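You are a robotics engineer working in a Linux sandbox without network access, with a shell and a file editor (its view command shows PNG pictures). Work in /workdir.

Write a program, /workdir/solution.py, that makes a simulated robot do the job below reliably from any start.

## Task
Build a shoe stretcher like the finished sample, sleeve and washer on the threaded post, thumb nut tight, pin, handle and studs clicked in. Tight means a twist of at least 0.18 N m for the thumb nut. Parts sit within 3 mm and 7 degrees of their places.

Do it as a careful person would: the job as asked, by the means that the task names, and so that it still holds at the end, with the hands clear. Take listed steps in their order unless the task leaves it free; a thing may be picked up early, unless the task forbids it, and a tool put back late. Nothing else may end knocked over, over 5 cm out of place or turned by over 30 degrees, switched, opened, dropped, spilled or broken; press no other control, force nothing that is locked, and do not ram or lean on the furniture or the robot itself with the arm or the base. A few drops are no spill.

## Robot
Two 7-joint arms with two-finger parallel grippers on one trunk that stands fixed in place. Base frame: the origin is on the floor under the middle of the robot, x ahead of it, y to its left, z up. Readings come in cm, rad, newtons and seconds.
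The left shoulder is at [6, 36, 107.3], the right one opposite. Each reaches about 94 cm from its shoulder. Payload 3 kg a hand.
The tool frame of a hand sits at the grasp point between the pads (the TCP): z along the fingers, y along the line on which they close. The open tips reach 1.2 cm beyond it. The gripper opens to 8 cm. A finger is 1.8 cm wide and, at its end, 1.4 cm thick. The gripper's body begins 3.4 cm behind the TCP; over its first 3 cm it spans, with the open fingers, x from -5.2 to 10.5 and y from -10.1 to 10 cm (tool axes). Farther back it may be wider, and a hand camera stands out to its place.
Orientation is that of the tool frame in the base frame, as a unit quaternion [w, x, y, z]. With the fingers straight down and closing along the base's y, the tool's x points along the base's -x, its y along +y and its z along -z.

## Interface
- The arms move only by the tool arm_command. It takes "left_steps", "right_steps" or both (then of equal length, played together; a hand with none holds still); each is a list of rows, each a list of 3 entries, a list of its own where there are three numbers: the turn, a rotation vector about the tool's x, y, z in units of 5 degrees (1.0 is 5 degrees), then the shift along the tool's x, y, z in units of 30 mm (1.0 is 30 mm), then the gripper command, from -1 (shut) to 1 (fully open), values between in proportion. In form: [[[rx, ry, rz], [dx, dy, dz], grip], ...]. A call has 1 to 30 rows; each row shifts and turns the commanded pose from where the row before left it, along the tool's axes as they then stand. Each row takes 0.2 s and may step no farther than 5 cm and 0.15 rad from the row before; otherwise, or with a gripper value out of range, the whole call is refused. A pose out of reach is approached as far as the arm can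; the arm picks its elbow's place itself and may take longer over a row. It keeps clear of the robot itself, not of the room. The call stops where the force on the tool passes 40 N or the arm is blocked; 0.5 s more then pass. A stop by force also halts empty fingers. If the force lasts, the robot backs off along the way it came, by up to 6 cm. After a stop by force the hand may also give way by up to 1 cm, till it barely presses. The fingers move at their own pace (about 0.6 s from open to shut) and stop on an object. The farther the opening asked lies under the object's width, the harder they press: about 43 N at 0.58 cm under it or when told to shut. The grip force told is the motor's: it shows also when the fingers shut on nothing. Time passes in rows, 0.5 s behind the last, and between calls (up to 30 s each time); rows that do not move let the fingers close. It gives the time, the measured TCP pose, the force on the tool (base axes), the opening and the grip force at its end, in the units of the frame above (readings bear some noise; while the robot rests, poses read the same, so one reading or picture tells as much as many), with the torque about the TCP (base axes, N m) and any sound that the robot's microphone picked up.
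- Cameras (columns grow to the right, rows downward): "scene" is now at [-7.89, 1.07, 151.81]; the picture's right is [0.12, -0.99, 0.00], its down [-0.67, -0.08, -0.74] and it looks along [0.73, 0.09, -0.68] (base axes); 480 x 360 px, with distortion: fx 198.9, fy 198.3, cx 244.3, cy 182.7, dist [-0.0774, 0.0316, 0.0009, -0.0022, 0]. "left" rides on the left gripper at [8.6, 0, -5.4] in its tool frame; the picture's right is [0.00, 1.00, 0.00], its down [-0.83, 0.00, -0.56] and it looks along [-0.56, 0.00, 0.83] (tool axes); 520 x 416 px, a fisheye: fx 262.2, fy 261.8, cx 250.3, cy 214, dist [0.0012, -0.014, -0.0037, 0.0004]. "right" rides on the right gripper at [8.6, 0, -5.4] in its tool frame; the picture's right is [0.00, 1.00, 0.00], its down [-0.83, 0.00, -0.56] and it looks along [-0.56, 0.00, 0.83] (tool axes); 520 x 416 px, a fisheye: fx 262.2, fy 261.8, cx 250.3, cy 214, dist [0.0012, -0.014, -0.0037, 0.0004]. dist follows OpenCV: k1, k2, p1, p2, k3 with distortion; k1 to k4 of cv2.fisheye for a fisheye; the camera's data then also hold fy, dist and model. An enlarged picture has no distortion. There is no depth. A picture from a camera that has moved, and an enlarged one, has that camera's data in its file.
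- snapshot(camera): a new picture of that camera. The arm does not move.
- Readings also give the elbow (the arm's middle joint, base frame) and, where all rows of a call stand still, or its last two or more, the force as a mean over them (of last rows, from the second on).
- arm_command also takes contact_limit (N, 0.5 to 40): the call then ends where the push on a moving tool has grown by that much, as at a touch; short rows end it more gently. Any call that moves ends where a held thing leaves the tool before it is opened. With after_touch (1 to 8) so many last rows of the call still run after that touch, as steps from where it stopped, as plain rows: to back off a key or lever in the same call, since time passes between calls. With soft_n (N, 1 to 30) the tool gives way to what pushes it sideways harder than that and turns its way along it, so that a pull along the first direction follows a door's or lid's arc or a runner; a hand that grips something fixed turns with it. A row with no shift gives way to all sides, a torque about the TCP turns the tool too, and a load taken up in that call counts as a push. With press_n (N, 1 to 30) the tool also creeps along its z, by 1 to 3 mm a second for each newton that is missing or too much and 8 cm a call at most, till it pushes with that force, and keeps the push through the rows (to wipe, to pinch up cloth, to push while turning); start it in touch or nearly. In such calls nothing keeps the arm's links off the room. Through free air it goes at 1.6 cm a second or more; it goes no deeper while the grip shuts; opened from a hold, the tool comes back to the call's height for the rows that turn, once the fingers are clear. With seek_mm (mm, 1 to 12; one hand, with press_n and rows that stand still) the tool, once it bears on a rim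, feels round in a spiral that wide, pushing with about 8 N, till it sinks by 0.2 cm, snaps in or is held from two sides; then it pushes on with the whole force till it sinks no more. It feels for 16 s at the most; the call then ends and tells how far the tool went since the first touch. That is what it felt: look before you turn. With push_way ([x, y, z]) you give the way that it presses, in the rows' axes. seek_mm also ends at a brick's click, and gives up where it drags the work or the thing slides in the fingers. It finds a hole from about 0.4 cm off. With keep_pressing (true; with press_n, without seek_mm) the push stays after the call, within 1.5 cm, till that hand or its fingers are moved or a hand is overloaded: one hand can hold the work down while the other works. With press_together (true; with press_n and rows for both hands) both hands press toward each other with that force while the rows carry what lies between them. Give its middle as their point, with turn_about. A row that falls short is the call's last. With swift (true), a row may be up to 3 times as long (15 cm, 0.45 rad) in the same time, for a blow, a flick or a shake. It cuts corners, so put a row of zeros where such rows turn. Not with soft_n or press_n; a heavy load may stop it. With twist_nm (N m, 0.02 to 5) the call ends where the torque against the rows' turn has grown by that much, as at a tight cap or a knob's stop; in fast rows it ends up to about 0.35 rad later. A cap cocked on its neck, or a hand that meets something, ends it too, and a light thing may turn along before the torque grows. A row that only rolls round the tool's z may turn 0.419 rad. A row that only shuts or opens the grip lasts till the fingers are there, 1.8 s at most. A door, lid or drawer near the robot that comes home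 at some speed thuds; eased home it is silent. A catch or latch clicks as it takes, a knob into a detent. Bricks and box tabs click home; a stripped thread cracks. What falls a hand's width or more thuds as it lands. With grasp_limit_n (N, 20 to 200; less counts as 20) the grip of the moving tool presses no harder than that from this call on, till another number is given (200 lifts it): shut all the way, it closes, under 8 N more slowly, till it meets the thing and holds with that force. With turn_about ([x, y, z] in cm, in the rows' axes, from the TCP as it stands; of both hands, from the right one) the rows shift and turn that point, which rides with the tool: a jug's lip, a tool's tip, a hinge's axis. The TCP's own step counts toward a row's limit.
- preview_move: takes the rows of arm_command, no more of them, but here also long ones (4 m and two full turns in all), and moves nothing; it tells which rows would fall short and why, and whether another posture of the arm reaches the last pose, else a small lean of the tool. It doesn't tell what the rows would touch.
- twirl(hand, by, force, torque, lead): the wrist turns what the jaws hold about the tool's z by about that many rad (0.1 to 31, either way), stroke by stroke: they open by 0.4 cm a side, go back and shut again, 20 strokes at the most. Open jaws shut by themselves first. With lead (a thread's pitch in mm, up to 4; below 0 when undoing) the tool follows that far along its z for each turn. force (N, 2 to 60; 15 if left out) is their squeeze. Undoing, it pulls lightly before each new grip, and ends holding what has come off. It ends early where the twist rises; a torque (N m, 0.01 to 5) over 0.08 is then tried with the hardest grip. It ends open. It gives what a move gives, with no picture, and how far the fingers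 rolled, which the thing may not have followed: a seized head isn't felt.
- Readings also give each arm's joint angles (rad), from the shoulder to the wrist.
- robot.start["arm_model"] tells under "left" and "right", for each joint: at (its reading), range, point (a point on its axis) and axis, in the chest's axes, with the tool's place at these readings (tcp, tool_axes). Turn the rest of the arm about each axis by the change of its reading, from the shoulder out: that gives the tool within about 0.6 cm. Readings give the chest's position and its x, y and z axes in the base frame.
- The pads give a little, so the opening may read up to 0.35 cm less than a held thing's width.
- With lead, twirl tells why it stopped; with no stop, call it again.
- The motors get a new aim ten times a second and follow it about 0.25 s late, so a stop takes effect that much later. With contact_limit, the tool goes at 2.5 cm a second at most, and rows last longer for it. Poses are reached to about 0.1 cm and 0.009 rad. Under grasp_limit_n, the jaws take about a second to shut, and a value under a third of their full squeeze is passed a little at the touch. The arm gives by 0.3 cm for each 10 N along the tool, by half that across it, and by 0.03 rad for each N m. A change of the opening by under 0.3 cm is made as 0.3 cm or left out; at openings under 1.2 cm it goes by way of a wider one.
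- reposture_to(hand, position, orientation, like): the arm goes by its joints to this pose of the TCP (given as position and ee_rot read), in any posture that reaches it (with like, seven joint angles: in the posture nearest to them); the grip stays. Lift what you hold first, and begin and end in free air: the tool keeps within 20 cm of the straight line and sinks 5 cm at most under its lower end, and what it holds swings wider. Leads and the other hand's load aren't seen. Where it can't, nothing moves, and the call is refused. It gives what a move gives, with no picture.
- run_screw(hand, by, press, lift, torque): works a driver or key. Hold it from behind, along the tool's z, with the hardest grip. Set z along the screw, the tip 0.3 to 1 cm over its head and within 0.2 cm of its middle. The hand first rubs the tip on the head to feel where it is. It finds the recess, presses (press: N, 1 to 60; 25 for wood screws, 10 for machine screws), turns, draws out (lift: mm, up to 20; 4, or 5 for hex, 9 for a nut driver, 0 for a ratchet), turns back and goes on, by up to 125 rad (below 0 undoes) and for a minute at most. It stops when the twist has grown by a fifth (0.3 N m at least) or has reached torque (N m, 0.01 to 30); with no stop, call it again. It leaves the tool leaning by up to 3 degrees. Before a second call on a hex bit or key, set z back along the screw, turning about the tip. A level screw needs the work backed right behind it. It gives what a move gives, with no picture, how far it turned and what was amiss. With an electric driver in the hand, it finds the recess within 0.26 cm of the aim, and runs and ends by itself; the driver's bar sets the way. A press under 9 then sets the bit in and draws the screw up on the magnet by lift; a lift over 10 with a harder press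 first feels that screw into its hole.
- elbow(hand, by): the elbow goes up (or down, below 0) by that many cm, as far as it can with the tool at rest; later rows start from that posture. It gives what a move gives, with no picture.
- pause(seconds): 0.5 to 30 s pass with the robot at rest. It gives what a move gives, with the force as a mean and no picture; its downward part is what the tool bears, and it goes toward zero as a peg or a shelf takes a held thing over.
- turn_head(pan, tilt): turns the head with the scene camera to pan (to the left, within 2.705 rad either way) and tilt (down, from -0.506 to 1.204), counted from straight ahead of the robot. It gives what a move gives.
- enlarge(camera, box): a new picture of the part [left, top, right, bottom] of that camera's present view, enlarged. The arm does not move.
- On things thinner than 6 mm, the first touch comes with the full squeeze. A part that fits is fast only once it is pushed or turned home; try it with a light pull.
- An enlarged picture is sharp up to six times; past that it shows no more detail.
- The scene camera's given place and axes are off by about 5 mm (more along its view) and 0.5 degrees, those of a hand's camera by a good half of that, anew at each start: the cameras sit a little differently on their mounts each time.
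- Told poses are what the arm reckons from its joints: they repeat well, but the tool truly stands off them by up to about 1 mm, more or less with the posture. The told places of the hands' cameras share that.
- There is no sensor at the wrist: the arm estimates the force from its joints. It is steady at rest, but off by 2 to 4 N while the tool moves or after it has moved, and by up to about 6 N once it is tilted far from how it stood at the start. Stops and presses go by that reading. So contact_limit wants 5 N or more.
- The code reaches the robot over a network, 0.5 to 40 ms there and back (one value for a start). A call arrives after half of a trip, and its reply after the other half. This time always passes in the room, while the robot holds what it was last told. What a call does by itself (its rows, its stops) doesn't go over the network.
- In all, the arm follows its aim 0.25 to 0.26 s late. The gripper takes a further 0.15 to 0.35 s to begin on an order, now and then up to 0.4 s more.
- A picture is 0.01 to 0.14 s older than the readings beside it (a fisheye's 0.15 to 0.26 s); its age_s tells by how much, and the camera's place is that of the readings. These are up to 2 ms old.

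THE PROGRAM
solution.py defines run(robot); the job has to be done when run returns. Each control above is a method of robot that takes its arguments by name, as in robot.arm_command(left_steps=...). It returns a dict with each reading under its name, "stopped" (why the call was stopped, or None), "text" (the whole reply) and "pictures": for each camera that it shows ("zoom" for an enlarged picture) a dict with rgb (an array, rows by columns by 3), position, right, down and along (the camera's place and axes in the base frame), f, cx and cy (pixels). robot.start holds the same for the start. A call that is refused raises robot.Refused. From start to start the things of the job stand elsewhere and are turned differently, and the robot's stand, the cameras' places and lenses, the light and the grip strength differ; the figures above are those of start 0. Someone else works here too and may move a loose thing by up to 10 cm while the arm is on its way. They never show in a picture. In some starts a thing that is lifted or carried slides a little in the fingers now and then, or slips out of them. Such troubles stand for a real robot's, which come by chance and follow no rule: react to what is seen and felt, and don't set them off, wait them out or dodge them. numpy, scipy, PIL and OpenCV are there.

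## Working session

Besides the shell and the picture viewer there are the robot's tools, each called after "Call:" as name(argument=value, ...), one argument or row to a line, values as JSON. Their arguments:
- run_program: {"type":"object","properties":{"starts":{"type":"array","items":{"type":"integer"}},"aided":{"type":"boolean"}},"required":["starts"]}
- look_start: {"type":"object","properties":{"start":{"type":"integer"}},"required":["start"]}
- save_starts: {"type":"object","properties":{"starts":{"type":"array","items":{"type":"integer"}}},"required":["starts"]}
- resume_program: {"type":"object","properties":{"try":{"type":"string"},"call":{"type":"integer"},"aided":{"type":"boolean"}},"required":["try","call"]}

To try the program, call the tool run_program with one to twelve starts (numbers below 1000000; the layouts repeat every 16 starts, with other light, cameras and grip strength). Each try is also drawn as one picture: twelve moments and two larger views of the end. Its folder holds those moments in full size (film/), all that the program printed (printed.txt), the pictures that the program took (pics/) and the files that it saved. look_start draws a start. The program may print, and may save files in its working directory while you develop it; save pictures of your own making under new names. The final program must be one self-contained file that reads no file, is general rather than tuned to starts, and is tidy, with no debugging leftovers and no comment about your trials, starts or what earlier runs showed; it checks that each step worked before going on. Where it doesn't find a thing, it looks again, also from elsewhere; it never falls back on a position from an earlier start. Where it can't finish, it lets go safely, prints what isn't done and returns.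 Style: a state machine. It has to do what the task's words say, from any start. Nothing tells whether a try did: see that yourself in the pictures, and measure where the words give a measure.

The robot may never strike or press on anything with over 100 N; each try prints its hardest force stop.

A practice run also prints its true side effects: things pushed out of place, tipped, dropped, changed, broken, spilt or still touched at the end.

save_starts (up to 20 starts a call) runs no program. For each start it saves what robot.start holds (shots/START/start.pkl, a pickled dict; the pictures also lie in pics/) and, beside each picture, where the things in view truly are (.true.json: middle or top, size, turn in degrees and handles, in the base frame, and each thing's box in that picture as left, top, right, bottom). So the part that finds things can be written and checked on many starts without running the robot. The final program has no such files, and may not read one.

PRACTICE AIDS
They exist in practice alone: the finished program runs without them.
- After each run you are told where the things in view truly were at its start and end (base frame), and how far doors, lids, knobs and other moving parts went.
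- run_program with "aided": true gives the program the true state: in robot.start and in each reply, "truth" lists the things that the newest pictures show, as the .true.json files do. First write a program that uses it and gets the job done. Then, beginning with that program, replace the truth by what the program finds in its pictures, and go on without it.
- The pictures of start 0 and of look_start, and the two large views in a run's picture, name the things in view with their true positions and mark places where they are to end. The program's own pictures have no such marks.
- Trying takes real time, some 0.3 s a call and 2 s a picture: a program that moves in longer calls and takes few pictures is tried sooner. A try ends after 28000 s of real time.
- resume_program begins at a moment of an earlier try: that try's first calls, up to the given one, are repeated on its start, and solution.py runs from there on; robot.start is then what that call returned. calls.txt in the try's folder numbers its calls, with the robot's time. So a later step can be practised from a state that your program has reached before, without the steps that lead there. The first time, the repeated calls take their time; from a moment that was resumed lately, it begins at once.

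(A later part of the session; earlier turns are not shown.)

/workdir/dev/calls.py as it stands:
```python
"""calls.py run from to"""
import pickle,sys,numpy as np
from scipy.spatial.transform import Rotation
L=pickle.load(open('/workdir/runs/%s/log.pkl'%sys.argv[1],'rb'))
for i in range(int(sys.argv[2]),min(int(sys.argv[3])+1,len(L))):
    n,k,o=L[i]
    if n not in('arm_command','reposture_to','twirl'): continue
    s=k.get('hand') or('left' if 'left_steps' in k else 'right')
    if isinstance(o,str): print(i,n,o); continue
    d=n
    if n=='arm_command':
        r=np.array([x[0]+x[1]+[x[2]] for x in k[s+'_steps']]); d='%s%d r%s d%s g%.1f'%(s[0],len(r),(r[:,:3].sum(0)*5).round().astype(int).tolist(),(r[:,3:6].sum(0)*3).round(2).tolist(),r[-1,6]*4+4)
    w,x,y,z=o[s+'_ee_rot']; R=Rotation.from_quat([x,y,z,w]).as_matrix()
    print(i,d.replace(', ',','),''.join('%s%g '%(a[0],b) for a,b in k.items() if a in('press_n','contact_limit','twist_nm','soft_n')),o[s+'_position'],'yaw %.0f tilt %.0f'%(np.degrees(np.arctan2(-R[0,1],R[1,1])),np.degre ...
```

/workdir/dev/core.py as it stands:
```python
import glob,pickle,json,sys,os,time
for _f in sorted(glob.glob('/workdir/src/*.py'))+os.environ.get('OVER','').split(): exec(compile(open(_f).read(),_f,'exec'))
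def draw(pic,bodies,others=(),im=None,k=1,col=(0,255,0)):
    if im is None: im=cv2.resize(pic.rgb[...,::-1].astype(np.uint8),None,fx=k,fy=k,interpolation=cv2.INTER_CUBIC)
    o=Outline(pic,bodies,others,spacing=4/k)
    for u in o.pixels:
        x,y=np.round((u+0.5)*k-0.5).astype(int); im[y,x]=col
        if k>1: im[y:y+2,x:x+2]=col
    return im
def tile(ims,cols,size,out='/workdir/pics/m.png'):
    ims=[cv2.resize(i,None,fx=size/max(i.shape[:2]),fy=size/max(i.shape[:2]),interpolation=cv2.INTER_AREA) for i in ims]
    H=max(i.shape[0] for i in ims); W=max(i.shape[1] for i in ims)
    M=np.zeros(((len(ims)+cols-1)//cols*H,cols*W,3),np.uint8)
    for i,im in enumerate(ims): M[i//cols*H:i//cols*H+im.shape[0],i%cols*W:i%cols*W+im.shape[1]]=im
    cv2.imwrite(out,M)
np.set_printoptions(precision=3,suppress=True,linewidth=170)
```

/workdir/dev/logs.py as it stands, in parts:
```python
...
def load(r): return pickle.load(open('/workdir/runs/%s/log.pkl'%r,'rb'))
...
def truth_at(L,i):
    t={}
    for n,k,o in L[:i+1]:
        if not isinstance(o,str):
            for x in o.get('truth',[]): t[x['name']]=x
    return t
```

```bash
cd /workdir && python3 dev/brief.py 028_start2 | cut -c1-260; grep -n "frame sup\|found frame" runs/028_start2/notes.txt | cut -c1-170 | tail -22
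```

```text
--- 028_start2

39 24s right toe L0:0 s.97 h.93 f.92 h.86 D0.05 f.93 s.00 => 0.03/0.6
68 70s left toe L14:0 s.98 h.97 f.86 h.94 D0.02 f.82 s.99 => -0.00/1.3
98 102s heel R14:0 s.95 h.96 !!the part left the fingers@111
133 136s heel R14:0 s.96 h.00 f.93 h.00 D0.17 f.88 s.99 => -0.00/0.2
165 182s pin R0:0 s.98 h.94 !!the part left the fingers@177
234 209s pin R27:0>63,-24 s.77 h.00 h.94 s.82
264 262s pin R21:0 s.70 h.61 f.90 h.97 D1.7 h.97 D0.77 P16 P25 f.73 s.92 => 0.58/2.5
313 321s pin R0:0 f.71 s.98 h.00 D0.51 P16 P25 f.75 s.97 => 0.65/0.3
343 358s pin R0:0 f.81 s.98 h.97 D0.59 P16 P25 f.78 s.96 => 0.59/0.7
375 395s pin R0:0 f.78 s.98 h.00 D0.62 P16 P25 (snap) f.87 W s.84 => -0.05/0.8
408 432s handle R0:0 s.95 h.95 !!the part left the fingers@424
446 465s handle R8:0 s.89 h.00 f.86 h.89 D-0.18
470 517s handle R0:0 f.78 W s.94
477 526s handle R0:0 f.83 s.96 !!the fingers met something above the handle@486
502 547s handle R0:0 f.86 s.94 !!the fingers met something above the handle@512
529 576s handle R0:0 f.92 s.94 W h.90! D-0.1 P16 P25 f.95 s.19 !!the handle is not where it was expected@559 | 629s real 946 s, cpu 79 s
54:[98 102s]   frame sup 0.82 seen 0.65 [66.52  5.84 75.98] moved [ 0.01 -0.02  0.01] [ 0. -0.  1.]
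70:[122 136s]   found frame 1.02 [66.45  5.86 75.96] 7 up [-0.  0.  1.] False
105:[155 168s]   frame sup 0.93 seen 0.20 [66.45  5.91 75.96] moved [-0.    0.06 -0.04] [ 0.  -0.1 -0.2]
111:[165 182s]   frame sup 0.88 seen 0.25 [66.39  6.1  75.96] moved [-0.05  0.18 -0.01] [-0.   0.1 -0.1]
127:[190 209s]   found frame 0.93 [66.39  6.11 75.98] 6 up [0. 0. 1.] False
192:[284 285s]   frame sup 0.90 seen 0.74 [66.38  6.06 75.98] moved [-0.01 -0.04 -0.02] [-0.1 -0.2 -0.1]
207:[313 321s]   frame sup 0.73 seen 0.84 [66.25  5.83 76.02] moved [-0.12 -0.23  0.04] [0.2 0.  0.9]
213:[319 328s]   frame sup 0.71 seen 0.34 [66.26  5.83 76.1 ] moved [0.01 0.   0.1 ] [ 0.2 -0.4 -0.2]
227:[343 358s]   frame sup 0.75 seen 0.43 [66.17  5.82 76.13] moved [-0.09 -0.01  0.03] [0.1 0.4 1.1]
233:[350 365s]   frame sup 0.81 seen 0.35 [66.21  5.84 75.95] moved [ 0.05  0.02 -0.05] [-0.2  0.2 -0.2]
247:[375 395s]   frame sup 0.78 seen 0.42 [65.74  5.78 76.06] moved [-0.47 -0.06  0.11] [0.4 0.1 4. ]
253:[382 401s]   frame sup 0.78 seen 0.35 [65.8   5.8  75.96] moved [ 0.06  0.02 -0.04] [-0.1  0.2 -0.3]
268:[408 432s]   frame sup 0.87 seen 0.44 [65.83  5.93 75.97] moved [0.03 0.13 0.  ] [-0.   0.1  0.9]
285:[436 465s]   found frame 0.97 [65.9   5.81 75.89] 12 up [-0.  0.  1.] False
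350:[465 509s]   frame sup 0.86 seen 0.24 [65.92  5.96 76.06] moved [0.02 0.15 0.06] [ 0.1  0.  -0.2]
359:[477 526s]   frame sup 0.78 seen 0.22 [65.76  5.96 76.04] moved [-0.17  0.01  0.04] [ 0.2  0.4 -0. ]
365:[484 534s]   frame sup 0.83 seen 0.20 [65.76  5.96 76.04] moved [ 0.   -0.    0.04] [0.2 0.4 0. ]
373:[497 547s]   found frame 0.86 [66.26  5.96 76.07] 8 up [-0. -0.  1.] False
384:[510 560s]   frame sup 0.86 seen 0.20 [66.1   6.   76.05] moved [-0.16  0.03  0.05] [ 0.  -0.3  1. ]
391:[522 576s]   found frame 0.89 [66.51  5.94 75.94] 7 up [-0. -0.  1.] False
402:[536 590s]   frame sup 0.92 seen 0.20 [66.29  6.02 76.07] moved [-0.22  0.09  0.07] [ 0.  -0.3  0.7]
416:[559 620s]   frame sup 0.95 seen 0.24 [63.79  6.05 76.08] moved [-2.5   0.03  0.01] [-0.   0.2  5.8]
```

```bash
cd /workdir && sed -n 95,258p src/30_vision.py
```

```text
            to_eye = unit(apply(inverse(T), eye) - shape.points)
            a, b = ((side * to_eye).sum(1) for side in shape.sides)
            border = (a > 0) != (b > 0)
            shown = np.flatnonzero(border | (shape.sharp & (np.minimum(a, b) > 0.12)))
            seen_length = shape.lengths[shown] * np.linalg.norm(
                np.cross(shape.tangents[shown], to_eye[shown]), axis=1)
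            run = np.cumsum(seen_length) * picture.scale(apply(T, shape.middle)) / spacing
            shown = shown[np.diff(np.floor(run), prepend=0) > 0]
            outward = shape.sides[0][shown] + shape.sides[1][shown]
            columns.append((apply(T, shape.points[shown]), shape.tangents[shown] @ T[:3, :3].T,
                            outward @ T[:3, :3].T))
        columns = [np.concatenate(column) for column in zip(*columns)]
        free = ~hidden(columns[0], eye, bodies)
        self.whole = max(free.sum(), 1)
        free &= picture.holds(picture.project(columns[0]))
        free[free] = ~hidden(columns[0][free], eye, others)
        self.points, self.tangents, outward = (column[free] for column in columns)
        self.picture = picture
        self.pixels = picture.project(self.points)
        along = unit(picture.project(self.points + 0.01 * self.tangents) - self.pixels)
        normals = along[:, ::-1] * (1, -1)
        out = picture.project(self.points + 0.01 * outward) - self.pixels
        self.normals = normals * np.where((normals * out).sum(1) < 0, -1, 1)[:, None]

    def jacobian(self, pivot):
        """How the pixels move with a shift of the bodies and a turn about the pivot."""
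        shift = np.stack([self.picture.project(self.points + 1e-3 * e) - self.pixels
                          for e in np.eye(3)], 2) / 1e-3
        return np.concatenate([shift, np.cross((self.points - pivot)[:, None], shift)], 2)

    def scan(self, reach):
        """Finds the steps in tone that lie across each edge point."""
        offsets = np.arange(-reach - 2, reach + 3, dtype=float)
        lines = self.pixels[:, None] + offsets[:, None] * self.normals[:, None]
        along = (self.normals[:, ::-1] * (1, -1))[:, None]
        tones = sum(sample(self.picture.tones, lines + k * along) for k in (-1.5, 0, 1.5)) / 3
        slope = np.linalg.norm(tones[:, 2:] - tones[:, :-2], axis=2) / 2
        before, at, after = slope[:, :-2], slope[:, 1:-1], slope[:, 2:]
        floor = 0.6 + 2.0 * np.percentile(slope, 30)
        peak = (at > before) & (at >= after) & (at > floor)
        peak &= at > 0.4 * cv2.dilate(np.ascontiguousarray(at), np.ones((1, 9), np.uint8))
        self.steps = offsets[2:-2] + np.clip(
            0.5 * (before - after) / np.minimum(before - 2 * at + after, -1e-6), -0.5, 0.5)
        self.strength = np.where(peak, at / (at + 2 * floor), 0.0)

    def match(self, moved, width):
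        """For edge points moved along their normals: the way left to go, and its weight."""
        left = self.steps - moved[:, None]
        worth = self.strength * np.exp(-0.5 * (left / width) ** 2)
        rows, best = np.arange(len(left)), worth.argmax(1)
        return left[rows, best], worth[rows, best]


def freedom(shift, spin, axes=np.eye(4)):
    """How far a pose may be off: cm along and degrees about the three axes."""
    return block_diag(axes[:3, :3] * shift, axes[:3, :3] * np.radians(spin))


class Fit:
    """Fits the pose of a group of bodies to the edges in pictures.

    A sight is a picture, the bodies as they stand to the pose, and other bodies
    that may hide them. The pose holds for the last sight; the cameras of the others
    may stand off by the discord. support is the share of the expected edges that
    was found, seen the share of all edges that were in view."""

    def __init__(self, sights, guess, pivot, basis, discord=0.06):
        offset = freedom(discord, 0)[:, :3 * (len(sights) > 1 and discord > 0)]
        self.bases = [np.hstack([basis, offset * (sight is not sights[-1])]) for sight in sights]
        self.sights, self.guess, self.pivot = sights, guess, pivot
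        self.pose, self.support, self.seen = guess, 0.0, 0.0
        self.play = LOOSE_PLAY if any(len(bodies) > 1 for _, bodies, _ in sights) else RIGID_PLAY
        outlines, best = self._outlines(np.zeros(6 + offset.shape[1])), -np.inf
        self.fewest = 0.7 * sum(len(outline.points) for outline, _ in outlines)
        for state in self._search(outlines) if outlines else ():
            state, support, seen = self._refine(state)
            merit = support - 0.004 * state @ state
            if merit > best:
                best, self.support, self.seen = merit, support, seen
                self.pose = self._moved(self.bases[-1] @ state)
            if self.support > 0.93:
                break

    def _moved(self, change):
        return pose(change[:3]) @ about(self.pivot, change[3:]) @ self.guess

    def _outlines(self, state):
        """The outline in each sight, and how its pixels move with the state."""
        result = []
        for (picture, bodies, others), basis in zip(self.sights, self.bases):
            outline = Outline(picture, placed(self._moved(basis @ state), bodies), others)
            if len(outline.points) > 8:
                result.append((outline, outline.jacobian(self.pivot + basis[:3] @ state) @ basis))
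        return result

    @staticmethod
    def _search(outlines):
        """The few best poses from a random search that narrows round by round."""
        every = max(1, sum(len(o.points) for o, _ in outlines) // 140)
        rows = np.concatenate([(J * o.normals[..., None]).sum(1) for o, J in outlines])
        stiffness, modes = np.linalg.eigh(rows.T @ rows / len(rows))
        stiffness = np.sqrt(np.abs(stiffness))
        random = np.random.default_rng(0)
        states = random.normal(size=(3000, len(modes))) * random.uniform(0, 1.8, (3000, 1))
        for width in np.geomspace(max(0.3 * np.linalg.norm(stiffness), 2.5), 1.8, 6):
            score = np.concatenate([np.exp(-0.5 * (o.picture.edge_gaps(
                o.pixels[::every] + np.tensordot(states, J[::every], (1, 2)),
                o.normals[::every]) / width) ** 2) for o, J in outlines], 1).mean(1)
            states = states[np.argsort(0.004 * (states ** 2).sum(1) - score)[:400]]
            leaders = distinct(states, states @ modes * stiffness, 1.3 * width, 12)
            steps = random.normal(size=(len(leaders), 90, len(modes)))
            steps[:, 0] = 0
            steps *= np.minimum(0.45 * width / (stiffness + 1e-9), 0.5)
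            states = (leaders[:, None] + steps @ modes.T).reshape(-1, len(modes))
        return leaders[:3]

    def _refine(self, state):
        for widths in ((3.0, 2.2, 1.6), (2.0, 1.4, 1.2), (1.2, 1.2, 1.2)):
            outlines, begin = self._outlines(state), state
            if not outlines:
                return state, 0.0, 0.0
            for outline, _ in outlines:
                outline.scan(10)
            for width in widths:
                normal, pull, found = np.eye(len(state)), -state, []
                for outline, J in outlines:
                    rows = (J * outline.normals[..., None]).sum(1)
                    slack = np.hypot(1, self.play * outline.picture.scale(outline.points[0]))
                    left, weight = outline.match(rows @ (state - begin), width * slack)
                    normal += rows.T @ (rows * weight[:, None]) / slack ** 2
                    pull = pull + rows.T @ (weight * left) / slack ** 2
                    found.append((weight > 0.1) & (np.abs(left) < 1.3 * slack))
                state = state + np.linalg.solve(normal, pull)
        return state, *self._judge([outline for outline, _ in outlines], np.concatenate(found))

    def _judge(self, outlines, found):
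        """Support and share seen. Edges of every direction have to be found, or else
        a long thing would pass when it is shifted along itself."""
        runs = (np.vstack([outline.tangents for outline in outlines]) @ circle(1, 0, sides=12).T) ** 4
        weakest = ((found @ runs + 1) / (runs.sum(0) + 1)).min()
        return (min(found.sum() / max(len(found), self.fewest), weakest + 0.12),
                len(found) / sum(outline.whole for outline in outlines))


def best_fit(sights, guess, pivot, usual, wide):
    """The fit within the usual freedom, unless the wide one gives a clearly better fit."""
    fit = Fit(sights, guess, pivot, usual)
    if fit.support < 0.88:
        other = Fit(sights, guess, pivot, wide)
        if other.support > fit.support + 0.1:
            note("    wide fit %.2f > %.2f" % (other.support, fit.support))  #DEV
            return other
    return fit


def distinct(items, places, distance, count):
    """The first few items whose places lie a distance apart."""
    free, chosen = np.ones(len(items), bool), []
    while free.any() and len(chosen) < count:
        chosen.append(free.argmax())
        free &= np.linalg.norm(places - places[chosen[-1]], axis=1) > distance
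    return items[chosen]
```

```bash
cd /workdir && cat dev/logs.py | head -30; cat dev/see.py; ls runs/028_start2 | grep -E "o_4[5-8]"; sed -n 345,358p runs/028_start2/notes.txt | cut -c1-200
```

```text
exec(open('/workdir/dev/core.py').read())
def note(*a): pass
def show(*a): pass
def load(r): return pickle.load(open('/workdir/runs/%s/log.pkl'%r,'rb'))
def pic_at(L,i,cam=None):
    n,k,o=L[i]; d=o['pictures'][cam or ('zoom' if n=='enlarge' else k['camera'])]
    return Picture(dict(d,rgb=cv2.imdecode(d['rgb'],1)))
def truth_at(L,i):
    t={}
    for n,k,o in L[:i+1]:
        if not isinstance(o,str):
            for x in o.get('truth',[]): t[x['name']]=x
    return t
"""see.py size cols run:n ... : tile the overlays nearest to call n"""
import sys,glob,cv2,numpy as np
size,cols=int(sys.argv[1]),int(sys.argv[2]); ims=[]
for a in sys.argv[3:]:
    r,n=a.split(':'); fs=sorted(glob.glob('/workdir/runs/%s/o_*.jpg'%r)); d=lambda f:abs(int(f.split('/o_')[1].split('_')[0])-int(n)); m=min(map(d,fs))
    for f in fs:
        if d(f)==m:
            im=cv2.imread(f)
            for k in range(im.shape[1]//520):
                t=cv2.resize(im[:,k*520:k*520+520],(size,size),interpolation=cv2.INTER_AREA); cv2.putText(t,r[9:]+f.split('/o')[1][:-4],(3,14),0,.45,(0,255,255)); ims.append(t)
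ims+=[ims[0]*0]*(-len(ims)%cols)
cv2.imwrite('/workdir/pics/m.png',np.vstack([np.hstack(ims[i:i+cols]) for i in range(0,len(ims),cols)]))
o_453_see_handle.jpg
o_458_hand.jpg
o_465_frame.jpg
o_466_hand.jpg
o_477_frame.jpg
o_477_see_handle.jpg
o_484_frame.jpg
o_484_see_handle.jpg
[447 488s] == fetch
[453 494s]   see handle sup 0.89 seen 0.86 [64.3  -3.92 80.19] moved [ 0.03  0.02 -0.09] [1.8 2.1 0.1]
[456 499s]   closed, off [ 0.04 -0.   -0.03] gap 6.3 of 6.4 40.4
[458 500s]   in hand sup 1.00 seen 0.67 moved [ 0.02 -0.01 -0.01] [0.1 0.5 0.4] gap 6.3
[458 500s] == present
[465 509s]   frame sup 0.86 seen 0.24 [65.92  5.96 76.06] moved [0.02 0.15 0.06] [ 0.1  0.  -0.2]
[466 509s]   in hand sup 0.89 seen 0.72 moved [0.01 0.01 0.  ] [-0.1 -0.7 -0.3] gap 6.3
[466 509s] == insert
[467 511s]   aligned [-0.   -0.01  1.46] depth 0.00
[468 514s]   down [ 0.03  0.01 -0.18] [-0.8 -0.6 -2.2]
[468 514s] == release
[470 517s] == choose
[470 517s] plan handle right grasp 0 cost 0 to None
[470 517s] == fetch
```

```bash
cd /workdir && python3 dev/see.py 420 3 028_start2:465 028_start2:466 028_start2:477 && python3 - <<'E'
exec(open('/workdir/dev/logs.py').read())
L=load('028_start2')
for i in (408,436,465,466,470,477):
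    t=truth_at(L,i)
    print(i,[(k,v.get('middle',v.get('top')),v.get('turn')) for k,v in t.items() if any(s in k for s in('frame','heel','handle')) and 'sample' not in k])
E
```

```text
408 [('stretcher frame', None, None), ('stretcher heel', None, None), ('stretcher handle', None, None)]
436 [('stretcher frame', None, None), ('stretcher heel', None, None), ('stretcher handle', None, None)]
465 [('stretcher frame', None, None), ('stretcher heel', None, None), ('stretcher handle', None, None)]
466 [('stretcher frame', None, None), ('stretcher heel', None, None), ('stretcher handle', None, None)]
470 [('stretcher frame', None, None), ('stretcher heel', None, None), ('stretcher handle', None, None)]
477 [('stretcher frame', None, None), ('stretcher heel', None, None), ('stretcher handle', None, None)]
```

View /workdir/pics/m.png

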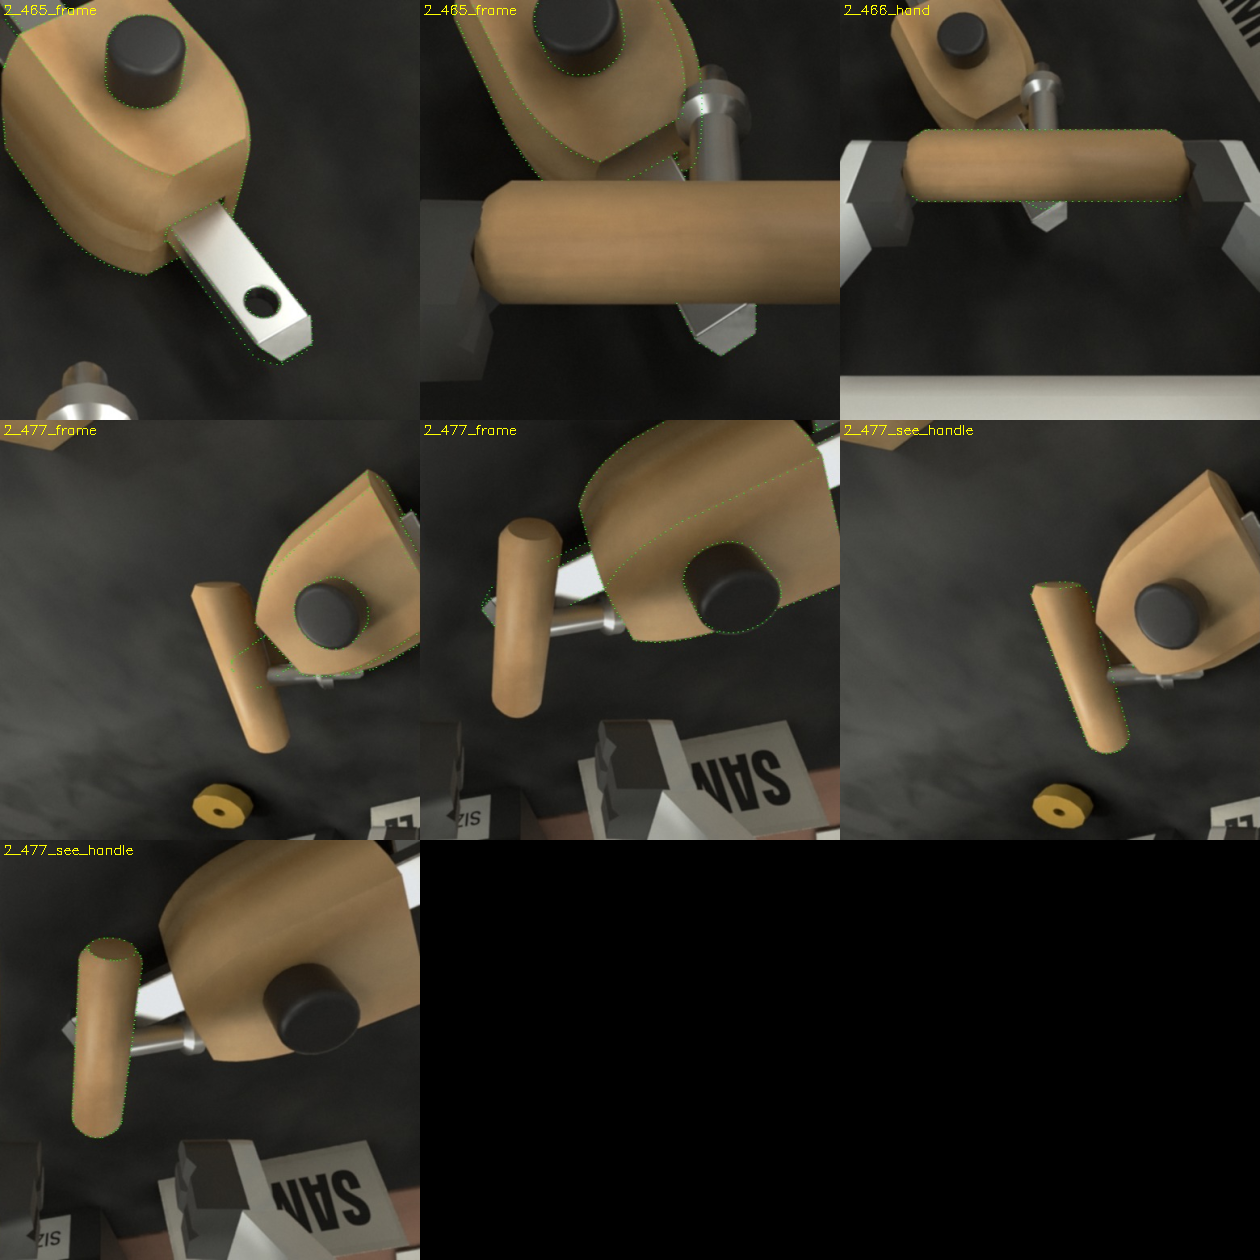

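```bash
cd /workdir && python3 dev/see.py 380 3 028_start2:453 028_start2:458 && grep -n "handle" runs/028_start2/notes.txt | sed -n 4,40p | grep -v tried | head -12 | cut -c1-200; python3 dev/calls.py 028_start2 454 466 | cut -c1-200
```

```text
134:[195 209s]   found handle 0.81 [59.21 -5.47 81.19] -87 up [-0.  0.  1.] False
273:[408 432s] plan handle right grasp 0 cost 0 to None
275:[418 442s]   see handle sup 0.95 seen 0.94 [59.19 -5.56 81.17] moved [-0.02 -0.09 -0.03] [ 0.1 -0.   0. ]
454 r1 r[0,3,0] d[-0.07,-0.07,-0.01] g7.8 c8  [64.51, -4.12, 83.23] yaw -40 tilt 8 F [0.5, 0.5, -1.2] gap 7.96 
455 r8 r[0,0,0] d[-0.33,0.01,2.21] g7.8 c8  [64.56, -4.12, 80.97] yaw -40 tilt 8 F [-0.9, -1.2, -1.2] gap 7.96 
456 r1 r[0,0,0] d[0.0,0.0,0.0] g0.0  [64.57, -4.14, 80.96] yaw -40 tilt 8 F [-1.0, -1.1, -1.2] gap 6.3 
459 r2 r[0,0,0] d[0.43,0.02,-3.21] g0.0  [64.6, -4.13, 84.17] yaw -39 tilt 8 F [0.0, 0.9, -1.9] gap 6.3 
460 r18 r[-42,54,52] d[-7.21,-5.82,-9.76] g0.0  [62.99, -18.48, 87.11] yaw -108 tilt 64 F [-1.9, -0.5, -1.3] gap 6.3 
463 r3 r[0,0,0] d[-0.15,4.17,8.92] g0.0  [69.4, -12.27, 83.2] yaw -108 tilt 64 F [-1.2, -1.4, -0.6] gap 6.3 
```

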